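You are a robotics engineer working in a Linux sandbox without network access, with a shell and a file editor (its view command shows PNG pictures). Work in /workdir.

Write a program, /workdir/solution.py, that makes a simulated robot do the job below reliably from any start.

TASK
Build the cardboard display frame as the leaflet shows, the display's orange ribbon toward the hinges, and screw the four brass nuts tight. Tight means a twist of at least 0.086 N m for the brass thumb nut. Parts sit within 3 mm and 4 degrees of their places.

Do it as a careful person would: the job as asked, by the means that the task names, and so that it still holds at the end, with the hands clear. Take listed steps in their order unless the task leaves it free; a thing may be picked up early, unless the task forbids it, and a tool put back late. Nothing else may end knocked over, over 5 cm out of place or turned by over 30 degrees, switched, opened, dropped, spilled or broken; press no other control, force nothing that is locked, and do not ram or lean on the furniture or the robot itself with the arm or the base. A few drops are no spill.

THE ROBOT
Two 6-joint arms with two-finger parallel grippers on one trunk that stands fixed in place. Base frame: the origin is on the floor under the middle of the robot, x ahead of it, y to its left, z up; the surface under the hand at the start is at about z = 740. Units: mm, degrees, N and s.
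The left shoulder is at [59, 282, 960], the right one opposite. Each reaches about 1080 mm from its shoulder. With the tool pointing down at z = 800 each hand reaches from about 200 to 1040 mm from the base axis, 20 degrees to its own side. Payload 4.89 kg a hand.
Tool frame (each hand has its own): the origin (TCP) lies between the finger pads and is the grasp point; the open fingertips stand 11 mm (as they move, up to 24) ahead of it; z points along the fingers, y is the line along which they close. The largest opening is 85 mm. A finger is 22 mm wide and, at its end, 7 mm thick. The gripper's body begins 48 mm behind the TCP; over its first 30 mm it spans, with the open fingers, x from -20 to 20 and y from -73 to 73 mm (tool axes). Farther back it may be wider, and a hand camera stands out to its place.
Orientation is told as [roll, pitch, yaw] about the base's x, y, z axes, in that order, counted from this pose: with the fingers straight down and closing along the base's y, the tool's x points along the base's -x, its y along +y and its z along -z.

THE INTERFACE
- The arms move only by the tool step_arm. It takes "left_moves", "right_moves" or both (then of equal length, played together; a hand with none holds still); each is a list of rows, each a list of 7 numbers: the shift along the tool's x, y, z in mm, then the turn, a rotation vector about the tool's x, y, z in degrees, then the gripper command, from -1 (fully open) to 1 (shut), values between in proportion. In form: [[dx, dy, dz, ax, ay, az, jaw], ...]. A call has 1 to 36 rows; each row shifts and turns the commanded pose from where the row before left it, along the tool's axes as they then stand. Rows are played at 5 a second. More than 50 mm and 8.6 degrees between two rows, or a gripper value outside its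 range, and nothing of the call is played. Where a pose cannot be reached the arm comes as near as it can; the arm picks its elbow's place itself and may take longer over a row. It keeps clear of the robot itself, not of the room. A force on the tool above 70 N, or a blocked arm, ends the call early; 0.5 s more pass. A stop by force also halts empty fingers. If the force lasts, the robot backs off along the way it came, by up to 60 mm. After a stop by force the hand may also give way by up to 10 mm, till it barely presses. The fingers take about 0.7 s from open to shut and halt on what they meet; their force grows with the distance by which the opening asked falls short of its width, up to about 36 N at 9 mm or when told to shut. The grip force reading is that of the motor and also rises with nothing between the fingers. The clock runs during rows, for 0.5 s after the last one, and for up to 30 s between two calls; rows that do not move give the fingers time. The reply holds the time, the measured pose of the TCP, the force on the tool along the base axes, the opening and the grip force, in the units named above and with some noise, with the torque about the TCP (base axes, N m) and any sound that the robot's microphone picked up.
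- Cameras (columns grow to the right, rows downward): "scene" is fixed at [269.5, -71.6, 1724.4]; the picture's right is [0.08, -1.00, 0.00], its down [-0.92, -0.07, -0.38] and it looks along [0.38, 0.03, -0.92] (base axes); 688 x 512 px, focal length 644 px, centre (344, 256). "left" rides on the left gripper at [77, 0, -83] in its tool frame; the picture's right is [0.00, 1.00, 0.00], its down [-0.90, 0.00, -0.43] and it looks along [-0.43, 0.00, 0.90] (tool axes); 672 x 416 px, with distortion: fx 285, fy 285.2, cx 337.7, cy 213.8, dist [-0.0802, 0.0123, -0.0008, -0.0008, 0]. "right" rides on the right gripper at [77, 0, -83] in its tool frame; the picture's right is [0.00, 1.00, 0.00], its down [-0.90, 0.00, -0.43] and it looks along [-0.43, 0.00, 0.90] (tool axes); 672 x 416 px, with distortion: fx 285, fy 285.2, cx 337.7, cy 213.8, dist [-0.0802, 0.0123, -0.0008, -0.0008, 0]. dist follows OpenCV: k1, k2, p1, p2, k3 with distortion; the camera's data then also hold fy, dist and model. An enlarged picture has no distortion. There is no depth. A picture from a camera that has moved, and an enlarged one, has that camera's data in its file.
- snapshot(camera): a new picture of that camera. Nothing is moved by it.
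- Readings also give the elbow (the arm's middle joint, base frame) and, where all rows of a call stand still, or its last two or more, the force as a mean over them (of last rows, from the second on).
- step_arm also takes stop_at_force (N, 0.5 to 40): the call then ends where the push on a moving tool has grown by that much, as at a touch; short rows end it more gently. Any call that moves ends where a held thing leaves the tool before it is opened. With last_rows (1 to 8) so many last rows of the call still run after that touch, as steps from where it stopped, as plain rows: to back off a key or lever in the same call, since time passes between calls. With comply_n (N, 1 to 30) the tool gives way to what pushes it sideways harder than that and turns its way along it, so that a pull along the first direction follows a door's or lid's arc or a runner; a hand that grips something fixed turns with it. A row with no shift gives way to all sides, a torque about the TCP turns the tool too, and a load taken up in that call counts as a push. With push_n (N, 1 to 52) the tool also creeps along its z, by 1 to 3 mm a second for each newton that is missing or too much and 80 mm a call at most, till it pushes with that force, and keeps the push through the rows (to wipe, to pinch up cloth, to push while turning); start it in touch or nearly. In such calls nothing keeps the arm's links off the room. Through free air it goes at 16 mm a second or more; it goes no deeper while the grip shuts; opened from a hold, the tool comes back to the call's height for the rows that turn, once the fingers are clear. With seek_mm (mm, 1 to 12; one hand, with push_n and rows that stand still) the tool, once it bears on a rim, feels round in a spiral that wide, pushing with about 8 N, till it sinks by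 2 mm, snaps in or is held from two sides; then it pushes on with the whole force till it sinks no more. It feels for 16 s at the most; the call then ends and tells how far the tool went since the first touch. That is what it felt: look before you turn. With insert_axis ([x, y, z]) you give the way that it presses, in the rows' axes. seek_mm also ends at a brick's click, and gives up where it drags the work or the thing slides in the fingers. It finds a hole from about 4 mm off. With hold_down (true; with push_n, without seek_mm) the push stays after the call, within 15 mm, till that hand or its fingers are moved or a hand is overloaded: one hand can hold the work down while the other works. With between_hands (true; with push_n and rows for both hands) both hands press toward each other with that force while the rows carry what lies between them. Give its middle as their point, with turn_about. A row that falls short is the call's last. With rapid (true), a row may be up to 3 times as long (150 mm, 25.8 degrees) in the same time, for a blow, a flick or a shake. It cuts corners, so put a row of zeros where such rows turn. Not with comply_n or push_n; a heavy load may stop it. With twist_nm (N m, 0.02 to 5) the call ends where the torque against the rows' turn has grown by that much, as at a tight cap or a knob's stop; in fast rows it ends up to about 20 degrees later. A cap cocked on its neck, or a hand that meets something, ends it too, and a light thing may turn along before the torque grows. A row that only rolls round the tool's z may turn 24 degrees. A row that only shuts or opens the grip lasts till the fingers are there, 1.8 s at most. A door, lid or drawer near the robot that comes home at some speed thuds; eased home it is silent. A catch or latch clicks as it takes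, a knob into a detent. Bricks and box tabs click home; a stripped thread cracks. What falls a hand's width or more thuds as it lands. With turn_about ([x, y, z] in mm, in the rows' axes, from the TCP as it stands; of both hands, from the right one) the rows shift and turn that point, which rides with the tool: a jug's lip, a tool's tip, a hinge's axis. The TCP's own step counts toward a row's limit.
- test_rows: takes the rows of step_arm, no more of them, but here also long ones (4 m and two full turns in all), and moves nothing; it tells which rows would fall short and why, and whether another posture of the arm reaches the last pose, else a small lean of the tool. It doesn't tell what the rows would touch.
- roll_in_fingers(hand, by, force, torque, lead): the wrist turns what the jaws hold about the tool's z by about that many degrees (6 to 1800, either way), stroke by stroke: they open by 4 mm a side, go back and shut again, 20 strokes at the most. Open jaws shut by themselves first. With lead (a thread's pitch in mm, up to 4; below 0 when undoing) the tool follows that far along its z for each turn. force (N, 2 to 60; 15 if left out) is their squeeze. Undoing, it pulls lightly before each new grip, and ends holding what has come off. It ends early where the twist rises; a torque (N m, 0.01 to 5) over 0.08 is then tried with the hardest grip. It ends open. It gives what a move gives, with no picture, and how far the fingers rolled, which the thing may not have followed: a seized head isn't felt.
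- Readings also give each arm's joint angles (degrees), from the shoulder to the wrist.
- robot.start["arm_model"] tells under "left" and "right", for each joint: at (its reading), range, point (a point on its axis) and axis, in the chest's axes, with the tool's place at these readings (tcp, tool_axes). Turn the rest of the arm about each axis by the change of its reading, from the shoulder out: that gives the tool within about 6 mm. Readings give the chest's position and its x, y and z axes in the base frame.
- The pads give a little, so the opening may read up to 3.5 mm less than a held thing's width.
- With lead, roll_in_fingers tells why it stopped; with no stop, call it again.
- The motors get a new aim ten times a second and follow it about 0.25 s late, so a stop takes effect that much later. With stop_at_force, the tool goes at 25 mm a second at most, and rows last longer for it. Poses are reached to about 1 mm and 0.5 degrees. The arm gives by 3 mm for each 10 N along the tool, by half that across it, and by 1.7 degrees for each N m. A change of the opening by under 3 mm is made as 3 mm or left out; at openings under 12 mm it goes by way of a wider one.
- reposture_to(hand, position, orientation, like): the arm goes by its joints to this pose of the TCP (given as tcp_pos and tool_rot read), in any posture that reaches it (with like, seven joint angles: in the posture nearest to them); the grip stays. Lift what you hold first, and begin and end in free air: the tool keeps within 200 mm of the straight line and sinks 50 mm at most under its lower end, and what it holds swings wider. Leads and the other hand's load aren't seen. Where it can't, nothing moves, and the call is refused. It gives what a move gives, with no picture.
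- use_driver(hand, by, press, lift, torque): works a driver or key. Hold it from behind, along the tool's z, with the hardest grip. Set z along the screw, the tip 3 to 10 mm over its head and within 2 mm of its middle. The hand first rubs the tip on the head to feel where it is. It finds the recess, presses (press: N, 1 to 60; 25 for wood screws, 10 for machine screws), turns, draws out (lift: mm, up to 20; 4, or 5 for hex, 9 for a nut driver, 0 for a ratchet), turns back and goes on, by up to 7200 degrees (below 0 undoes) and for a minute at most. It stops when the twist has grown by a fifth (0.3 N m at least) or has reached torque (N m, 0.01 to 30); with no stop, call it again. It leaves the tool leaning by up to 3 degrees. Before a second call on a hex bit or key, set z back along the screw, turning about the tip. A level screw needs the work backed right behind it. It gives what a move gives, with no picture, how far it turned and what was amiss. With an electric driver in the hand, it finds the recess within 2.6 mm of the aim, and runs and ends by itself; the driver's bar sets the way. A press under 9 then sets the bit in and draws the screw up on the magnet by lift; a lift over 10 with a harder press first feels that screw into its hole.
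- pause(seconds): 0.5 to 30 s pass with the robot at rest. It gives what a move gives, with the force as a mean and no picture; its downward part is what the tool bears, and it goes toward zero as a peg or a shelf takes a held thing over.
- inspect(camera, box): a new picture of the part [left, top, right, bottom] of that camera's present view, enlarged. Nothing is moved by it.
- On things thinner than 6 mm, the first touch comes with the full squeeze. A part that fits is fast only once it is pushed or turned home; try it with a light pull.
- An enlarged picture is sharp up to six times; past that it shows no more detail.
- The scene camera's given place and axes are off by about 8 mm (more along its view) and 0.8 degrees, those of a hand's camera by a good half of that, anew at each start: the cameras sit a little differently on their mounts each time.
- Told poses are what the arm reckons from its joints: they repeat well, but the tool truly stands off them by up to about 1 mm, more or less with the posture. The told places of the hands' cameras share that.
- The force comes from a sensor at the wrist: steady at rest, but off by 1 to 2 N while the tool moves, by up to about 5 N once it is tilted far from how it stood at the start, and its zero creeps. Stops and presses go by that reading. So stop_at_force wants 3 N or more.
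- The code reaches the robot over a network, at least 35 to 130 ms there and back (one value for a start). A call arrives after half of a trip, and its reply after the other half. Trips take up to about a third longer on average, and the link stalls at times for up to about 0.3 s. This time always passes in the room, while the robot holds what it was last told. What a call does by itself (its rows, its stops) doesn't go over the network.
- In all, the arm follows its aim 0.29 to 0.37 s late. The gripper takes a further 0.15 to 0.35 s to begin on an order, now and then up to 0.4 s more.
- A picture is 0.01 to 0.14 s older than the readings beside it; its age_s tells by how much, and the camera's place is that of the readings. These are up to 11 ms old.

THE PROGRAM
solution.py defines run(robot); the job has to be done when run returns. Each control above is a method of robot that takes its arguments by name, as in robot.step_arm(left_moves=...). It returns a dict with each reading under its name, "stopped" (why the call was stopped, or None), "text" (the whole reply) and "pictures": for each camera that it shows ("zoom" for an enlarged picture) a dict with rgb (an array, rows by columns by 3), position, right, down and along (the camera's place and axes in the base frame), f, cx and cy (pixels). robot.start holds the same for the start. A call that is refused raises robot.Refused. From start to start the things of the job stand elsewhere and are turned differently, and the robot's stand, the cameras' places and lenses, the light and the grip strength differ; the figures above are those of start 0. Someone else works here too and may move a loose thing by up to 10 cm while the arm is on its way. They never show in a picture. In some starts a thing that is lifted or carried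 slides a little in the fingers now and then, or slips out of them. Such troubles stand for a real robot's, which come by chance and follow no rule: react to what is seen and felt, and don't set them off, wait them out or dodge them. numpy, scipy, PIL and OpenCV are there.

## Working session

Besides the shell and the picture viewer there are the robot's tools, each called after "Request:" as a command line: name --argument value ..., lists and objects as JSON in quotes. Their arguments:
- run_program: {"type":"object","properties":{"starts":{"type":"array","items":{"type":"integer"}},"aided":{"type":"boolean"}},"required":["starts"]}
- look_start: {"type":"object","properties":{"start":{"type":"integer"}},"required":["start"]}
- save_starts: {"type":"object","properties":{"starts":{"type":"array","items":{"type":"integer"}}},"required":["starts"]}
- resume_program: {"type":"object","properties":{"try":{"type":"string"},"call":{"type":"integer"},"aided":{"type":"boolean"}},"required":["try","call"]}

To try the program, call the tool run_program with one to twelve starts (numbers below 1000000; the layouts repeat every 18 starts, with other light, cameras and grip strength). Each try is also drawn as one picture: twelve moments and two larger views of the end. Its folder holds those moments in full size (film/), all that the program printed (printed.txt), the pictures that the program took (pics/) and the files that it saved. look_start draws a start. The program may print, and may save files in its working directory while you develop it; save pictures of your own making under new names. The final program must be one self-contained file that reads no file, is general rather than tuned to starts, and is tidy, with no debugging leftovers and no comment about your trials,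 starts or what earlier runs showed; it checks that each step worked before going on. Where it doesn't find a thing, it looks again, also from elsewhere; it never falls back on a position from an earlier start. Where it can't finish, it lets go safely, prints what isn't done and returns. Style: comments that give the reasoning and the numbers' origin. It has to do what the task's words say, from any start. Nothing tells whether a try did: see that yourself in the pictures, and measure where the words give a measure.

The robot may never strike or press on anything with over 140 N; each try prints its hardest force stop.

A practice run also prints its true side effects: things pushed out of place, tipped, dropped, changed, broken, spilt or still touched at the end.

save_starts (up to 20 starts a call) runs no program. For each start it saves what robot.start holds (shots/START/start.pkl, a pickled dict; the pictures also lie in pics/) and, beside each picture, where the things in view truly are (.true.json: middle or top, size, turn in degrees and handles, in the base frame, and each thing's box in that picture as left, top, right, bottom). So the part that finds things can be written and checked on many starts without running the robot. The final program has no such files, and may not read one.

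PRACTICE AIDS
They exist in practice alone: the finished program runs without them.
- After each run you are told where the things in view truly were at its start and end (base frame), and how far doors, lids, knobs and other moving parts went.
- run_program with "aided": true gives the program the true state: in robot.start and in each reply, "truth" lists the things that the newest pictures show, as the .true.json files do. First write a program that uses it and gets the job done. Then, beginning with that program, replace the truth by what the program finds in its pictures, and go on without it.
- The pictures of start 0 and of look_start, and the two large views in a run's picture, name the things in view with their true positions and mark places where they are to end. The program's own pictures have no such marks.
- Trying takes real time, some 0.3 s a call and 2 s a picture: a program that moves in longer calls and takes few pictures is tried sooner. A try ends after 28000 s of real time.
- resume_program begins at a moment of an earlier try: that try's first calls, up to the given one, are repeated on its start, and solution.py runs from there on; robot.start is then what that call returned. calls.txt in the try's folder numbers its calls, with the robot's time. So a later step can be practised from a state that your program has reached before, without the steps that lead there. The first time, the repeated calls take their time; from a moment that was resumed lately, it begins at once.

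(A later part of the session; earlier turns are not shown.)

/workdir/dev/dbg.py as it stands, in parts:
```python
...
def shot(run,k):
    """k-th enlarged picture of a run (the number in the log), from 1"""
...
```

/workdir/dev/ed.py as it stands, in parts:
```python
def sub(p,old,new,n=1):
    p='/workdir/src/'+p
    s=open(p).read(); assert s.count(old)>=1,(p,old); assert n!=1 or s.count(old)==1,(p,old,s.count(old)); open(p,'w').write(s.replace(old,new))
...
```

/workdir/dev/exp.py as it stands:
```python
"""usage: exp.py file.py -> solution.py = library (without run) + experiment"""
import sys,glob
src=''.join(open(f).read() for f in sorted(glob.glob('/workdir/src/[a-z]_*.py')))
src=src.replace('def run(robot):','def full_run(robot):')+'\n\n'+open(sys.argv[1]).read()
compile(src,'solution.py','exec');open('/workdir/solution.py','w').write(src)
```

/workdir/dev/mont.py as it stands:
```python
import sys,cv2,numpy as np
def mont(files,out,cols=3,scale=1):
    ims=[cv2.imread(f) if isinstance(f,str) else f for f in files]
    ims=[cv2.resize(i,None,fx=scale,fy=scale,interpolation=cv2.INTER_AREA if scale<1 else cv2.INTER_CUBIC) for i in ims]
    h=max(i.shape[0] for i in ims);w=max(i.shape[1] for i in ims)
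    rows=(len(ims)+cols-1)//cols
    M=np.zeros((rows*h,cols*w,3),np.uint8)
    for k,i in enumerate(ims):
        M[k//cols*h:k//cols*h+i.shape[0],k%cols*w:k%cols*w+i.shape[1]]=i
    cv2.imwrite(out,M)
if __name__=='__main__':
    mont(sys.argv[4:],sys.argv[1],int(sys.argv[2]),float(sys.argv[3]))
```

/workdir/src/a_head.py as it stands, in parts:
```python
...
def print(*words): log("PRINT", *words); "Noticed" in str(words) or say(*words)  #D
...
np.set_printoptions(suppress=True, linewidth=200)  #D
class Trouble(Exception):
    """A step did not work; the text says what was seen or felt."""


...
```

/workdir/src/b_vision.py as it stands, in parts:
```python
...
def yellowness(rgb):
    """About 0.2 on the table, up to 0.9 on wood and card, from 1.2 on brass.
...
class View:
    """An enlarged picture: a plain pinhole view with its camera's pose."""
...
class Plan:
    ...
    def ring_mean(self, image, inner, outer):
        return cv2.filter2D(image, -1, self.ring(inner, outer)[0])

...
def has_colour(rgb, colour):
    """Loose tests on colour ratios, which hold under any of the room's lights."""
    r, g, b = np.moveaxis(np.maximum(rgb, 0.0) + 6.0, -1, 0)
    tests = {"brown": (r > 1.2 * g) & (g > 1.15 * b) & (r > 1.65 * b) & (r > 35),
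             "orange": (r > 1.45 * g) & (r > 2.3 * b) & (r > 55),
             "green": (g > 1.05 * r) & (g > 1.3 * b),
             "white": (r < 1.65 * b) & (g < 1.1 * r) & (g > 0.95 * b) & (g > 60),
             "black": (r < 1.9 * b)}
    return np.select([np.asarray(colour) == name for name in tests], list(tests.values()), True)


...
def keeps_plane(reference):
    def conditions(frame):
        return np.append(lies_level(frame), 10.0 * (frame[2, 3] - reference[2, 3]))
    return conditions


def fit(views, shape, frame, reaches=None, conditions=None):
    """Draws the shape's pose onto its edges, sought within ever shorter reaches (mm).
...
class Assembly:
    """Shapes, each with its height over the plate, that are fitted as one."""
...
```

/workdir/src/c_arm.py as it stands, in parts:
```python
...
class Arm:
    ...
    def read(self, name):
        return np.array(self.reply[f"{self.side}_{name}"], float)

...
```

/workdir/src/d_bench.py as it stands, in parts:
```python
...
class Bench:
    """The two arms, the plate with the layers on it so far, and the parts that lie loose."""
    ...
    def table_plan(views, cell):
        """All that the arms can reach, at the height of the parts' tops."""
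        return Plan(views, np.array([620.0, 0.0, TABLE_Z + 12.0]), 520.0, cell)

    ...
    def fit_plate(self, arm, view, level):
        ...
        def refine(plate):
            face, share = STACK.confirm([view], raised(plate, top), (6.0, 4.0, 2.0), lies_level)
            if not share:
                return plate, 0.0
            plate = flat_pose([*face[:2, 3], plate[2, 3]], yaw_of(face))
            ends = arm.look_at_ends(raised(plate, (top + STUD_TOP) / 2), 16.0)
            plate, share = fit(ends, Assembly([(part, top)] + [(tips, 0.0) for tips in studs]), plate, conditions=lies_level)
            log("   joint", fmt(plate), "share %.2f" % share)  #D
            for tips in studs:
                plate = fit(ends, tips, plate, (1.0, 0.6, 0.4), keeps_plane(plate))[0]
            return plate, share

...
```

View /workdir/view/a.png

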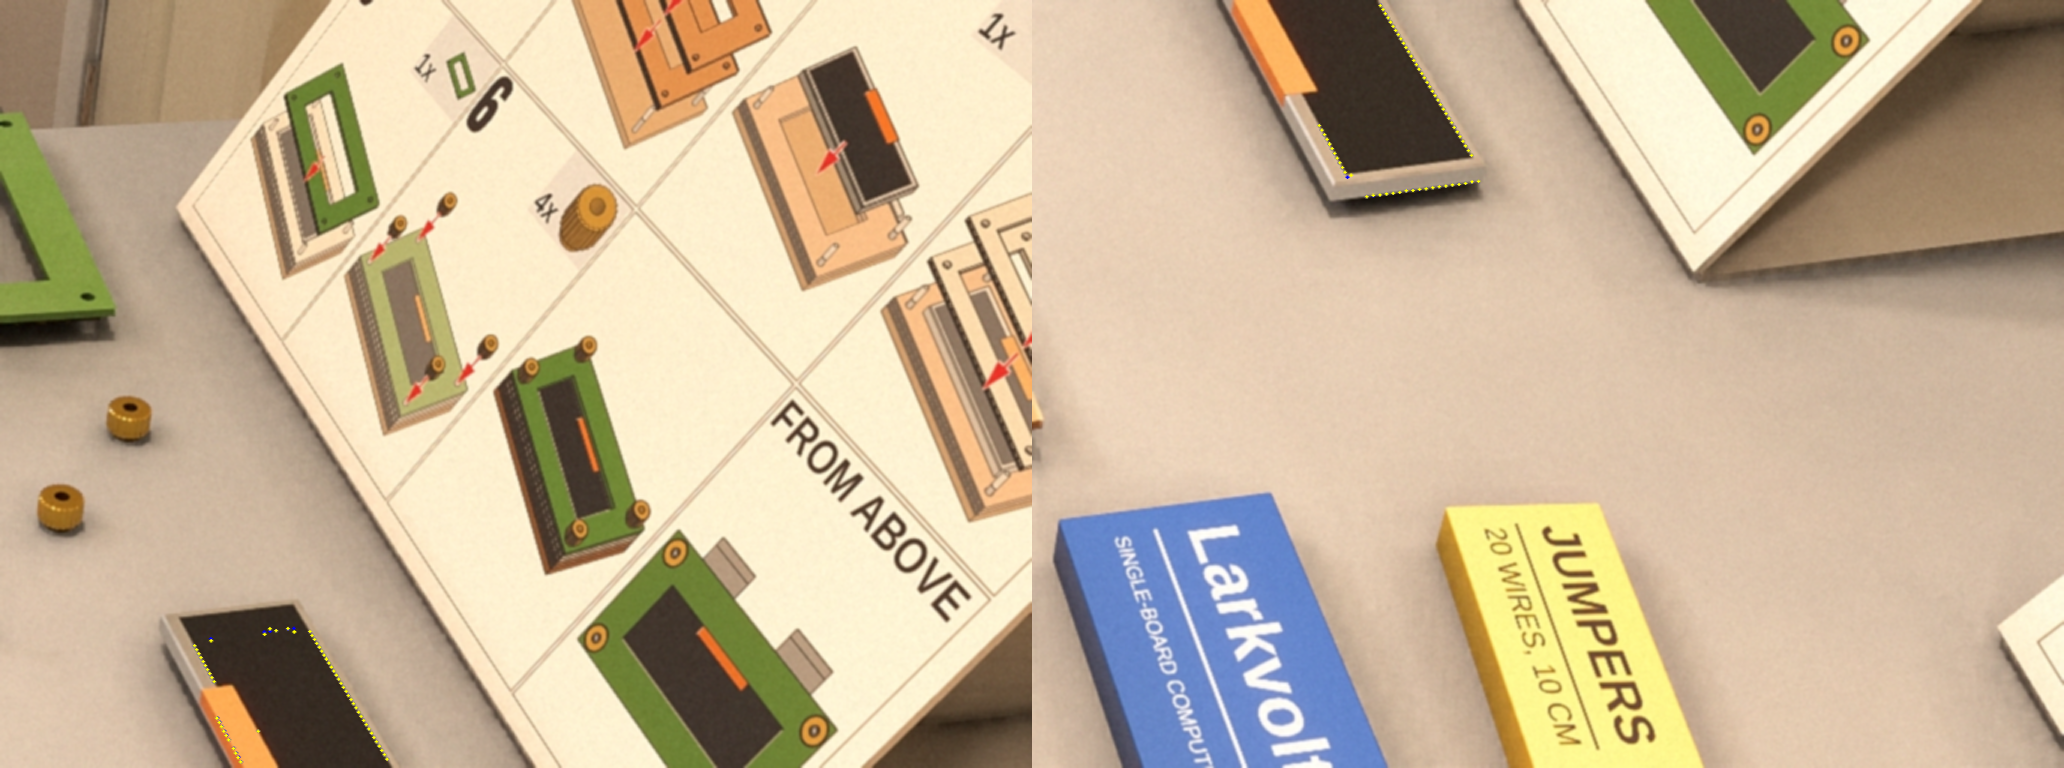

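```bash
cd /workdir; cat dev/ed.py; head -30 runs/026_start3/calls.txt | cut -c1-200; ls runs/026_start3; ls runs/026_start3/pics | head; cat dev/res.py; grep -n "spots" -A22 runs/026_start3/log.txt | cut -c1-210 | head -150
```

```text
def sub(p,old,new,n=1):
    p='/workdir/src/'+p
    s=open(p).read(); assert s.count(old)>=1,(p,old); assert n!=1 or s.count(old)==1,(p,old,s.count(old)); open(p,'w').write(s.replace(old,new))
def cut(p,a,b,new):
    p='/workdir/src/'+p
    s=open(p).read(); assert s.count(a)==1,(p,a,s.count(a)); i=s.index(a); j=s.index(b,i) if b else len(s); open(p,'w').write(s[:i]+new+s[j:])
A,B,C,D,E,F='a_head.py b_vision.py c_arm.py d_bench.py e_layers.py f_nuts.py'.split()
1 2.4 s step_arm
2 5.1 s step_arm
3 5.3 s inspect
4 5.4 s inspect
5 5.6 s inspect
6 5.8 s inspect
7 6.0 s inspect
8 6.1 s inspect
9 6.3 s inspect
10 6.5 s inspect
11 6.7 s inspect
12 14.9 s step_arm
13 16.0 s pause
14 16.2 s inspect
15 20.3 s step_arm
16 21.5 s pause
17 21.6 s inspect
18 23.5 s step_arm
19 24.7 s pause
20 24.8 s inspect
21 28.8 s step_arm
22 30.0 s pause
23 30.1 s inspect
24 34.4 s step_arm
25 35.6 s pause
26 35.8 s inspect
27 37.5 s step_arm
28 38.7 s pause
29 38.8 s inspect
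30 42.2 s step_arm
calls.txt
film
film.png
log.txt
pics
poses.txt
printed.txt
solution.py
state.pkl
000_left.json
000_left.png
000_right.json
000_right.png
000_scene.json
000_scene.png
004_zoom.json
004_zoom.png
005_zoom.json
005_zoom.png
"""usage: res.py run [exp.py] -> solution.py that resumes the nut phase of that run; prints the call number"""
import sys,pickle,glob,numpy as np
d=glob.glob(f'/workdir/runs/{sys.argv[1]}')[0]
S=pickle.load(open(d+'/state.pkl','rb'))
def conv(x):
    if isinstance(x,dict): return {k:conv(v) for k,v in x.items() if k not in('rgb','text','truth')}
    if isinstance(x,np.ndarray): return x.tolist()
    if isinstance(x,(list,tuple)): return [conv(v) for v in x]
    if isinstance(x,np.generic): return x.item()
    return x
src=''.join(open(f).read() for f in sorted(glob.glob('/workdir/src/[a-z]_*.py'))).replace('def run(robot):','def full_run(robot):')
src+='\nSTATE='+repr(conv(S))+'''
class Shim:
    def __init__(s,robot):
        s._r=robot;s.start=dict(STATE['start'])
        s.start['pictures']={c:dict(p,rgb=np.zeros((512,688,3) if c=='scene' else (416,672,3),np.uint8)) for c,p in STATE['pics'].items()}
    def __getattr__(s,k): return getattr(s._r,k)
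def resumed(robot):
    bench=Bench(Shim(robot));rep=robot.pause(seconds=0.5)
    for a,c in zip(bench.arms,STATE['corr']):
        a.reply=rep;a.aim=a.tool;a.opening=float(np.clip(a.read('grip_width'),0,85));a.correction=np.array(c)
    bench.room.plate=np.array(STATE['plate']);bench.room.ground=np.array(STATE['ground'],np.float32);bench.level=6
    return bench
def run(robot):
    bench=resumed(robot);f=Fastener(bench);f.fasten_all()
    for arm in bench.arms: bench.attempt(bench.park,arm)
    log("end");print("tight",f.tight)
'''
if len(sys.argv)>2: src+=open(sys.argv[2]).read()
compile(src,'solution.py','exec');open('/workdir/solution.py','w').write(src)
L=[l.split() for l in open(d+'/calls.txt') if l[0].isdigit()]
print(S['t'],[l for l in L if abs(float(l[1])-S['t'])<2])
83:380/129 spots [[926.0, 42.0], [684.0, -201.0], [703.0, -162.0], [631.0, -103.0], [1042.0, 178.0]]
84-390/132    joint [715.72  26.41 746.89] yaw -43.12 tilt 0.00 share 0.85
85-390/132 plate left [715.72  26.41 746.89] yaw -43.12 tilt 0.00 share 0.85
86-398/136 nut left [921.39  59.64 747.24] yaw -0.01 tilt 1.54 share 0.99 miss 0.2 [921.4  59.4 751.1]
87-402/137    over nut [921.54  59.55 747.21] yaw -0.01 tilt 2.07 share 1.00 tool [919.56  59.64 768.19] yaw 180.00 tilt 175.00 put lean -5.0
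88-412/138    nut held [ 0.58 -0.05 21.82] yaw 179.60 tilt 172.57 share 0.98 was [ 0.86  0.   21.69] free [-0.13 -0.1  22.79] yaw 179.60 tilt 172.63 w 16.0 22.0
89-412/138    lay anew [808.07  83.68 770.4 ] yaw 180.00 tilt 175.00 nut [809.39  83.64 748.61] yaw 0.40 tilt 2.47
90-415/138    stop left 417.4 stopped in row 8 (left hand): the force on the tool changed by as much as was asked; the commanded pose now li [-0.6  0.4  0. ]
91-425/141    joint [715.85  26.44 746.68] yaw -43.17 tilt 0.00 share 0.82
92-425/141 plate left [715.85  26.44 746.68] yaw -43.17 tilt 0.00 share 0.82
93-433/145 nut left [810.35  83.59 747.01] yaw 0.04 tilt 1.08 share 0.93 miss 0.0 [810.4  83.6 750.9]
94-437/146    over nut [810.37  83.85 746.99] yaw 0.04 tilt 1.39 share 0.97 tool [810.35  83.59 768.05] yaw -105.00 tilt 180.00 put lean 0.0
95-446/147    nut held [ 0.1  -0.09 21.42] yaw -105.04 tilt 177.91 share 0.91 was [ 0.26  0.   21.3 ] free [-0.96 -0.17 22.86] yaw -105.04 tilt 177.80 w 15.6 24.2
96-450/148    near studs [0.15 0.09 0.  ] share 1.00
97-450/149    nut held [ 0.12 -0.16 21.47] yaw -105.07 tilt 177.23 share 0.59 was [ 0.1  -0.09 21.42] free [-0.28 -0.21 22.03] yaw -105.10 tilt 177.19 w 15.6 23.9
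98-452/149    stop left 453.7 stopped in row 4 (left hand): the force on the tool changed by as much as was asked; the commanded pose now li [-0.2  0.7  0.5]
99-454/149    on stud 1 touched True sunk 3.85 [0.62 0.12] [-0.2  0.7  0.5]
100-458/149    stroke 0 [745.  -42.4 797.1] [-1.1  0.3  2.2] [ 0.02 -0.11  0.03] 15.6
101-470/149    stroke 1 [745.2 -42.8 796.6] [-1.   0.2  2.3] [-0.03 -0.15  0.02] 16.0
102-476/150    nut on stud 1 [ 0.67  0.8  28.2 ] yaw 43.14 tilt 1.87 share 0.97 off expected [-0.16 -0.09  0.55]
103-487/153    joint [716.42  25.16 746.65] yaw -42.70 tilt 0.00 share 0.75
104-487/153 plate right [716.42  25.16 746.65] yaw -42.70 tilt 0.00 share 0.75
105-496/157 nut right [ 678.   -187.7   746.67] yaw -0.10 tilt 0.80 share 0.91 miss 0.5 [ 678.4 -187.8  748.4]
--
136:640/192 spots [[1042.0, 178.0]]
137-650/195    joint [716.08  26.62 746.84] yaw -44.24 tilt 0.00 share 0.60
138-650/195 plate left [716.08  26.62 746.84] yaw -44.24 tilt 0.00 share 0.60
139-654/196 PRINT Noticed: no nut lies where one seemed to be.
140-654/196 TROUBLE in next_nut
141-664/205 overview plate [723.37  11.54 746.97] yaw -44.38 tilt 0.05
142:664/205 spots [[1051.0, 186.0]]
143-673/208    joint [716.    26.45 746.77] yaw -44.26 tilt 0.00 share 0.63
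144-673/208 plate left [716.    26.45 746.77] yaw -44.26 tilt 0.00 share 0.63
145-673/208 PRINT Noticed: the left hand cannot get a view of [1051.  186.  752.].
146-673/208 TROUBLE in next_nut
147-683/217 overview plate [723.34  11.54 747.08] yaw -44.39 tilt 0.06
148:683/217 spots [[1051.0, 186.0]]
149-692/220    joint [716.02  26.48 746.45] yaw -44.23 tilt 0.00 share 0.63
150-692/220 plate left [716.02  26.48 746.45] yaw -44.23 tilt 0.00 share 0.63
151-692/220 PRINT Noticed: the left hand cannot get a view of [1051.  186.  752.].
152-692/220 TROUBLE in next_nut
153-703/229 overview plate [723.34  11.54 747.05] yaw -44.38 tilt 0.05
154:703/229 spots []
155-726/241 overview plate None
156:726/241 spots [[626.0, -91.0]]
157-732/244    joint [716.08  26.1  746.4 ] yaw -44.44 tilt 0.00 share 0.59
158-732/244 plate right [716.08  26.1  746.4 ] yaw -44.44 tilt 0.00 share 0.59
159-740/248 nut right [629.   -94.49 748.34] yaw 55.90 tilt 92.16 share 0.63 miss 0.7 [628.2 -93.8 749.3]
160-746/249    over nut [629.33 -94.93 748.28] yaw 56.94 tilt 92.73 share 0.78 tool [ 639.16 -101.94  768.26] yaw -36.25 tilt 155.00 put lean 50.0
161-755/250    nut held [-2.67 -0.04 22.56] yaw -68.12 tilt 113.24 share 0.90 was [-3.47  0.   22.68] free [-4.41 -0.25 24.93] yaw -67.31 tilt 113.44 w 15.6 21.3
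162-755/250    lay anew [576.42 -45.32 765.62] yaw -36.25 tilt 130.00 nut [589.   -54.49 749.08] yaw 10.29 tilt 16.78
163-759/250    stop right 761.5 stopped in row 8 (right hand): the force on the tool changed by as much as was asked; the commanded pose now l [ 2.3  1.6 -0.5]
164-773/253    joint [716.26  26.01 746.41] yaw -44.42 tilt 0.00 share 0.59
165-773/253 plate right [716.26  26.01 746.41] yaw -44.42 tilt 0.00 share 0.59
166-781/257 nut right [586.83 -52.67 747.2 ] yaw 0.00 tilt 0.81 share 0.97 miss 0.0 [587.  -52.5 750.4]
167-784/258    over nut [586.66 -52.54 747.18] yaw -0.00 tilt 1.31 share 0.99 tool [586.83 -52.67 768.23] yaw -105.00 tilt 180.00 put lean 0.0
168-793/259    nut held [-0.18 -0.07 21.04] yaw -105.01 tilt 177.87 share 0.94 was [-0.23  0.   20.92] free [-1.2  -0.18 22.33] yaw -105.02 tilt 177.91 w 16.0 23.5
169-799/260    near studs [-0.67  0.65  0.  ] share 1.00
170-799/261    nut held [-0.22 -0.04 21.03] yaw -105.02 tilt 178.85 share 0.67 was [-0.18 -0.07 21.04] free [-0.24 -0.04 21.04] yaw -105.03 tilt 179.66 w 16.0 23.9
171-801/261    stop right 803.0 stopped in row 4 (right hand): the force on the tool changed by as much as was asked; the commanded pose now l [0.3 0.  0.6]
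172-803/261    on stud 0 touched True sunk 3.35 [-0.17 -0.15] [0.3 0.  0.6]
173-807/261    stroke 0 [786.2   0.8 796.8] [ 0.3 -0.4  3. ] [0.08 0.07 0.04] 16.0
174-820/261    stroke 1 [785.7   1.8 796.4] [0.4 0.2 0.3] [0.03 0.06 0.01] 15.6
175-826/262    nut on stud 0 [-1.31  0.25 27.47] yaw 44.38 tilt 3.45 share 0.90 off expected [ 0.1  -0.03 -1.49]
176-835/265    joint [716.32  26.89 746.36] yaw -44.29 tilt 0.00 share 0.64
177-835/265 plate right [716.32  26.89 746.36] yaw -44.29 tilt 0.00 share 0.64
178-840/265    stop left 843.3 stopped in row 11 (left hand): the force on the tool changed by as much as was asked; the commanded pose now l [ 0.1 -1.1  0.5]
```

```bash
cd /workdir; sed -n 105,136p runs/026_start3/log.txt | cut -c1-230
```

```text
496/157 nut right [ 678.   -187.7   746.67] yaw -0.10 tilt 0.80 share 0.91 miss 0.5 [ 678.4 -187.8  748.4]
500/158    over nut [ 677.95 -187.57  746.66] yaw -0.09 tilt 1.73 share 1.00 tool [ 678.  -187.7  767.7] yaw -90.00 tilt 180.00 put lean 0.0
509/159    nut held [-0.85 -0.16 19.93] yaw -90.38 tilt 177.06 share 0.96 was [-0.33  0.   19.84] free [-1.68 -0.22 20.95] yaw -90.38 tilt 177.30 w 16.0 23.7
515/160    near studs [-0.29  0.36  0.  ] share 1.00
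515/161    nut held [-0.75 -0.07 20.  ] yaw -90.31 tilt 176.40 share 0.87 was [-0.85 -0.16 19.93] free [-1.25 -0.11 20.63] yaw -90.29 tilt 175.43 w 16.0 19.8
518/161    stop right 519.2 stopped in row 4 (right hand): the force on the tool changed by as much as was asked; the commanded pose now l [0.1 0.  2. ]
519/161    on stud 3 touched True sunk 4.25 [0.47 0.67] [0.1 0.  2. ]
523/161    stroke 0 [688.4  95.7 795.1] [ 1.8 -0.8  3.6] [0.05 0.11 0.02] 15.6
535/161    stroke 1 [687.6  95.5 794.5] [-1.2 -2.2  3.8] [0.02 0.22 0.02] 16.0
542/162    nut on stud 3 [-0.58  0.77 27.29] yaw 42.69 tilt 3.27 share 0.90 off expected [ 0.11 -0.34 -0.26]
546/165    joint [716.26  26.08 746.64] yaw -43.86 tilt 0.00 share 0.70
546/165 plate right [716.26  26.08 746.64] yaw -43.86 tilt 0.00 share 0.70
555/169 nut right [ 697.31 -148.6   747.54] yaw -0.03 tilt 0.46 share 0.86 miss 0.0 [ 697. -149.  752.]
559/170    over nut [ 697.51 -148.57  747.5 ] yaw -0.03 tilt 1.24 share 1.00 tool [ 697.31 -148.6   768.57] yaw -135.00 tilt 180.00 put lean 0.0
568/171    nut held [ 0.01 -0.01 20.56] yaw -135.25 tilt 177.70 share 0.92 was [-0.24  0.   20.4 ] free [-1.78 -0.21 22.78] yaw -135.27 tilt 178.06 w 15.6 21.6
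575/172    near studs [-0.4  -0.49  0.  ] share 1.00
575/173    nut held [-0.12 -0.04 20.71] yaw -135.26 tilt 177.56 share 0.91 was [ 0.01 -0.01 20.56] free [-1.59 -0.18 22.54] yaw -135.27 tilt 178.00 w 15.6 21.7
578/173    stop right 579.2 stopped in row 4 (right hand): the force on the tool changed by as much as was asked; the commanded pose now l [1.4 0.3 1.1]
579/173    on stud 2 touched True sunk 3.35 [-0.08  0.07] [1.4 0.3 1.1]
583/173    stroke 0 [646.   50.4 796.7] [-0.4  0.6  3.3] [-0.08 -0.02  0.03] 15.6
595/173    stroke 1 [644.5  50.6 796.4] [-1.7 -1.3  2.5] [0.01 0.14 0.02] 16.0
602/174    nut on stud 2 [-0.58 -0.85 26.97] yaw 43.80 tilt 3.13 share 0.93 off expected [ 0.37  0.13 -2.09]
606/177    joint [716.21  26.31 746.54] yaw -44.43 tilt 0.00 share 0.54
606/177 plate right [716.21  26.31 746.54] yaw -44.43 tilt 0.00 share 0.54
615/181 nut right [624.39 -90.02 747.48] yaw -0.02 tilt 1.10 share 0.93 miss 0.1 [624.4 -90.3 750.2]
620/182    over nut [624.49 -90.32 747.45] yaw -0.01 tilt 1.30 share 0.99 tool [624.39 -90.02 768.51] yaw -120.00 tilt 180.00 put lean 0.0
629/183    nut held [ 4.94 -0.52 20.78] yaw -119.99 tilt 178.57 share 0.21 was [ 0.16  0.   20.75] free [ 2.59 -0.73 26.92] yaw -119.87 tilt 174.14 w 10.8 0.1
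629/183 PRINT Noticed: the nut is not in the hand as it was.
629/183 TROUBLE in next_nut
629/183    stop left 629.8 stopped in row 1 (right hand): the held thing left the tool; the commanded pose is now the measured one [-0.5  0.3 -0.5]
640/192 overview plate [723.38  11.53 746.97] yaw -44.39 tilt 0.05
640/192 spots [[1042.0, 178.0]]
```

```bash
cd /workdir; cat > /tmp/e.py <<'E'
exec(open('/workdir/dev/ed.py').read())
sub(B,'''    r, g, b = np.moveaxis(np.maximum(rgb, 0.0) + 6.0, -1, 0)
    tests''','''    r, g, b = np.moveaxis(np.maximum(rgb, 0.0) + 6.0, -1, 0)
    # In bright light red is clipped first; on these warm colours it is to green as green is to blue.
    r = np.where(r > 250.0, np.maximum(r, g * g / b), r)
    tests''')
sub(A,'''class Trouble(Exception):''','''class Recorder:  #D
    def __init__(self, robot):  #D
        self.robot, self.start, self.Refused = robot, robot.start, robot.Refused  #D
        self.keep("start", {}, robot.start)  #D
    def keep(self, name, arguments, reply):  #D
        slim = {k: v for k, v in reply.items() if k != "pictures"}  #D
        if name in ("start", "inspect"): slim["pictures"] = {c: {k: v for k, v in p.items() if k != "rgb"} for c, p in reply["pictures"].items()}  #D
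        with open("replies.pkl", "ab") as file: __import__("pickle").dump((name, arguments, slim), file)  #D
        return reply  #D
    def __getattr__(self, name): return lambda **arguments: self.keep(name, arguments, getattr(self.robot, name)(**arguments))  #D
class Trouble(Exception):''')
sub(F,'''def run(robot):
''','''def run(robot):
    robot = robot if hasattr(robot, "replaying") else Recorder(robot)  #D
''')
sub(D,'''            plate, share = fit(ends, Assembly([(part, top)] + [(tips, 0.0) for tips in studs]), plate, conditions=lies_level)
''','''            # First at the height known so far, lest the foot of a wall be taken for the face's border.
            plate = fit(ends, Assembly([(part, top)]), plate, (4.0, 2.2), keeps_plane(plate))[0]
            plate, share = fit(ends, Assembly([(part, top)] + [(tips, 0.0) for tips in studs]), plate, conditions=lies_level)
''')
E
python /tmp/e.py
cat > /tmp/a.py <<'E'
exec(open('/workdir/dev/dbg.py').read())
run='026_start3'
views=[View(shot(run,k)) for k in range(184,193)]
plan=Bench.table_plan(views,1.0)
i=np.unravel_index(np.linalg.norm(plan.points[...,:2]-[636,-108],axis=-1).argmin(),plan.seen.shape)
sl=(slice(i[0]-60,i[0]+60),slice(i[1]-60,i[1]+60))
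y=yellowness(plan.rgb)
brass = np.clip((y - 0.8) / 0.4, 0.0, 1.0)
patch = ndimage.gaussian_filter(plan.ring_mean(brass, 0.0, 7.5) - 2.0 * plan.ring_mean(brass, 13.0, 17.0), 2.0 / plan.cell)
print(patch[sl].max())
g=lambda a:cv2.resize(np.dstack([np.clip(a[sl]*180,0,255).astype(np.uint8)]*3),None,fx=5,fy=5)
mont([cv2.resize(plan.rgb[sl][...,::-1].astype(np.uint8),None,fx=5,fy=5),g(y),g(brass)],'view/a.png',3)
E
python /tmp/a.py
```

```text
0.35051993
```

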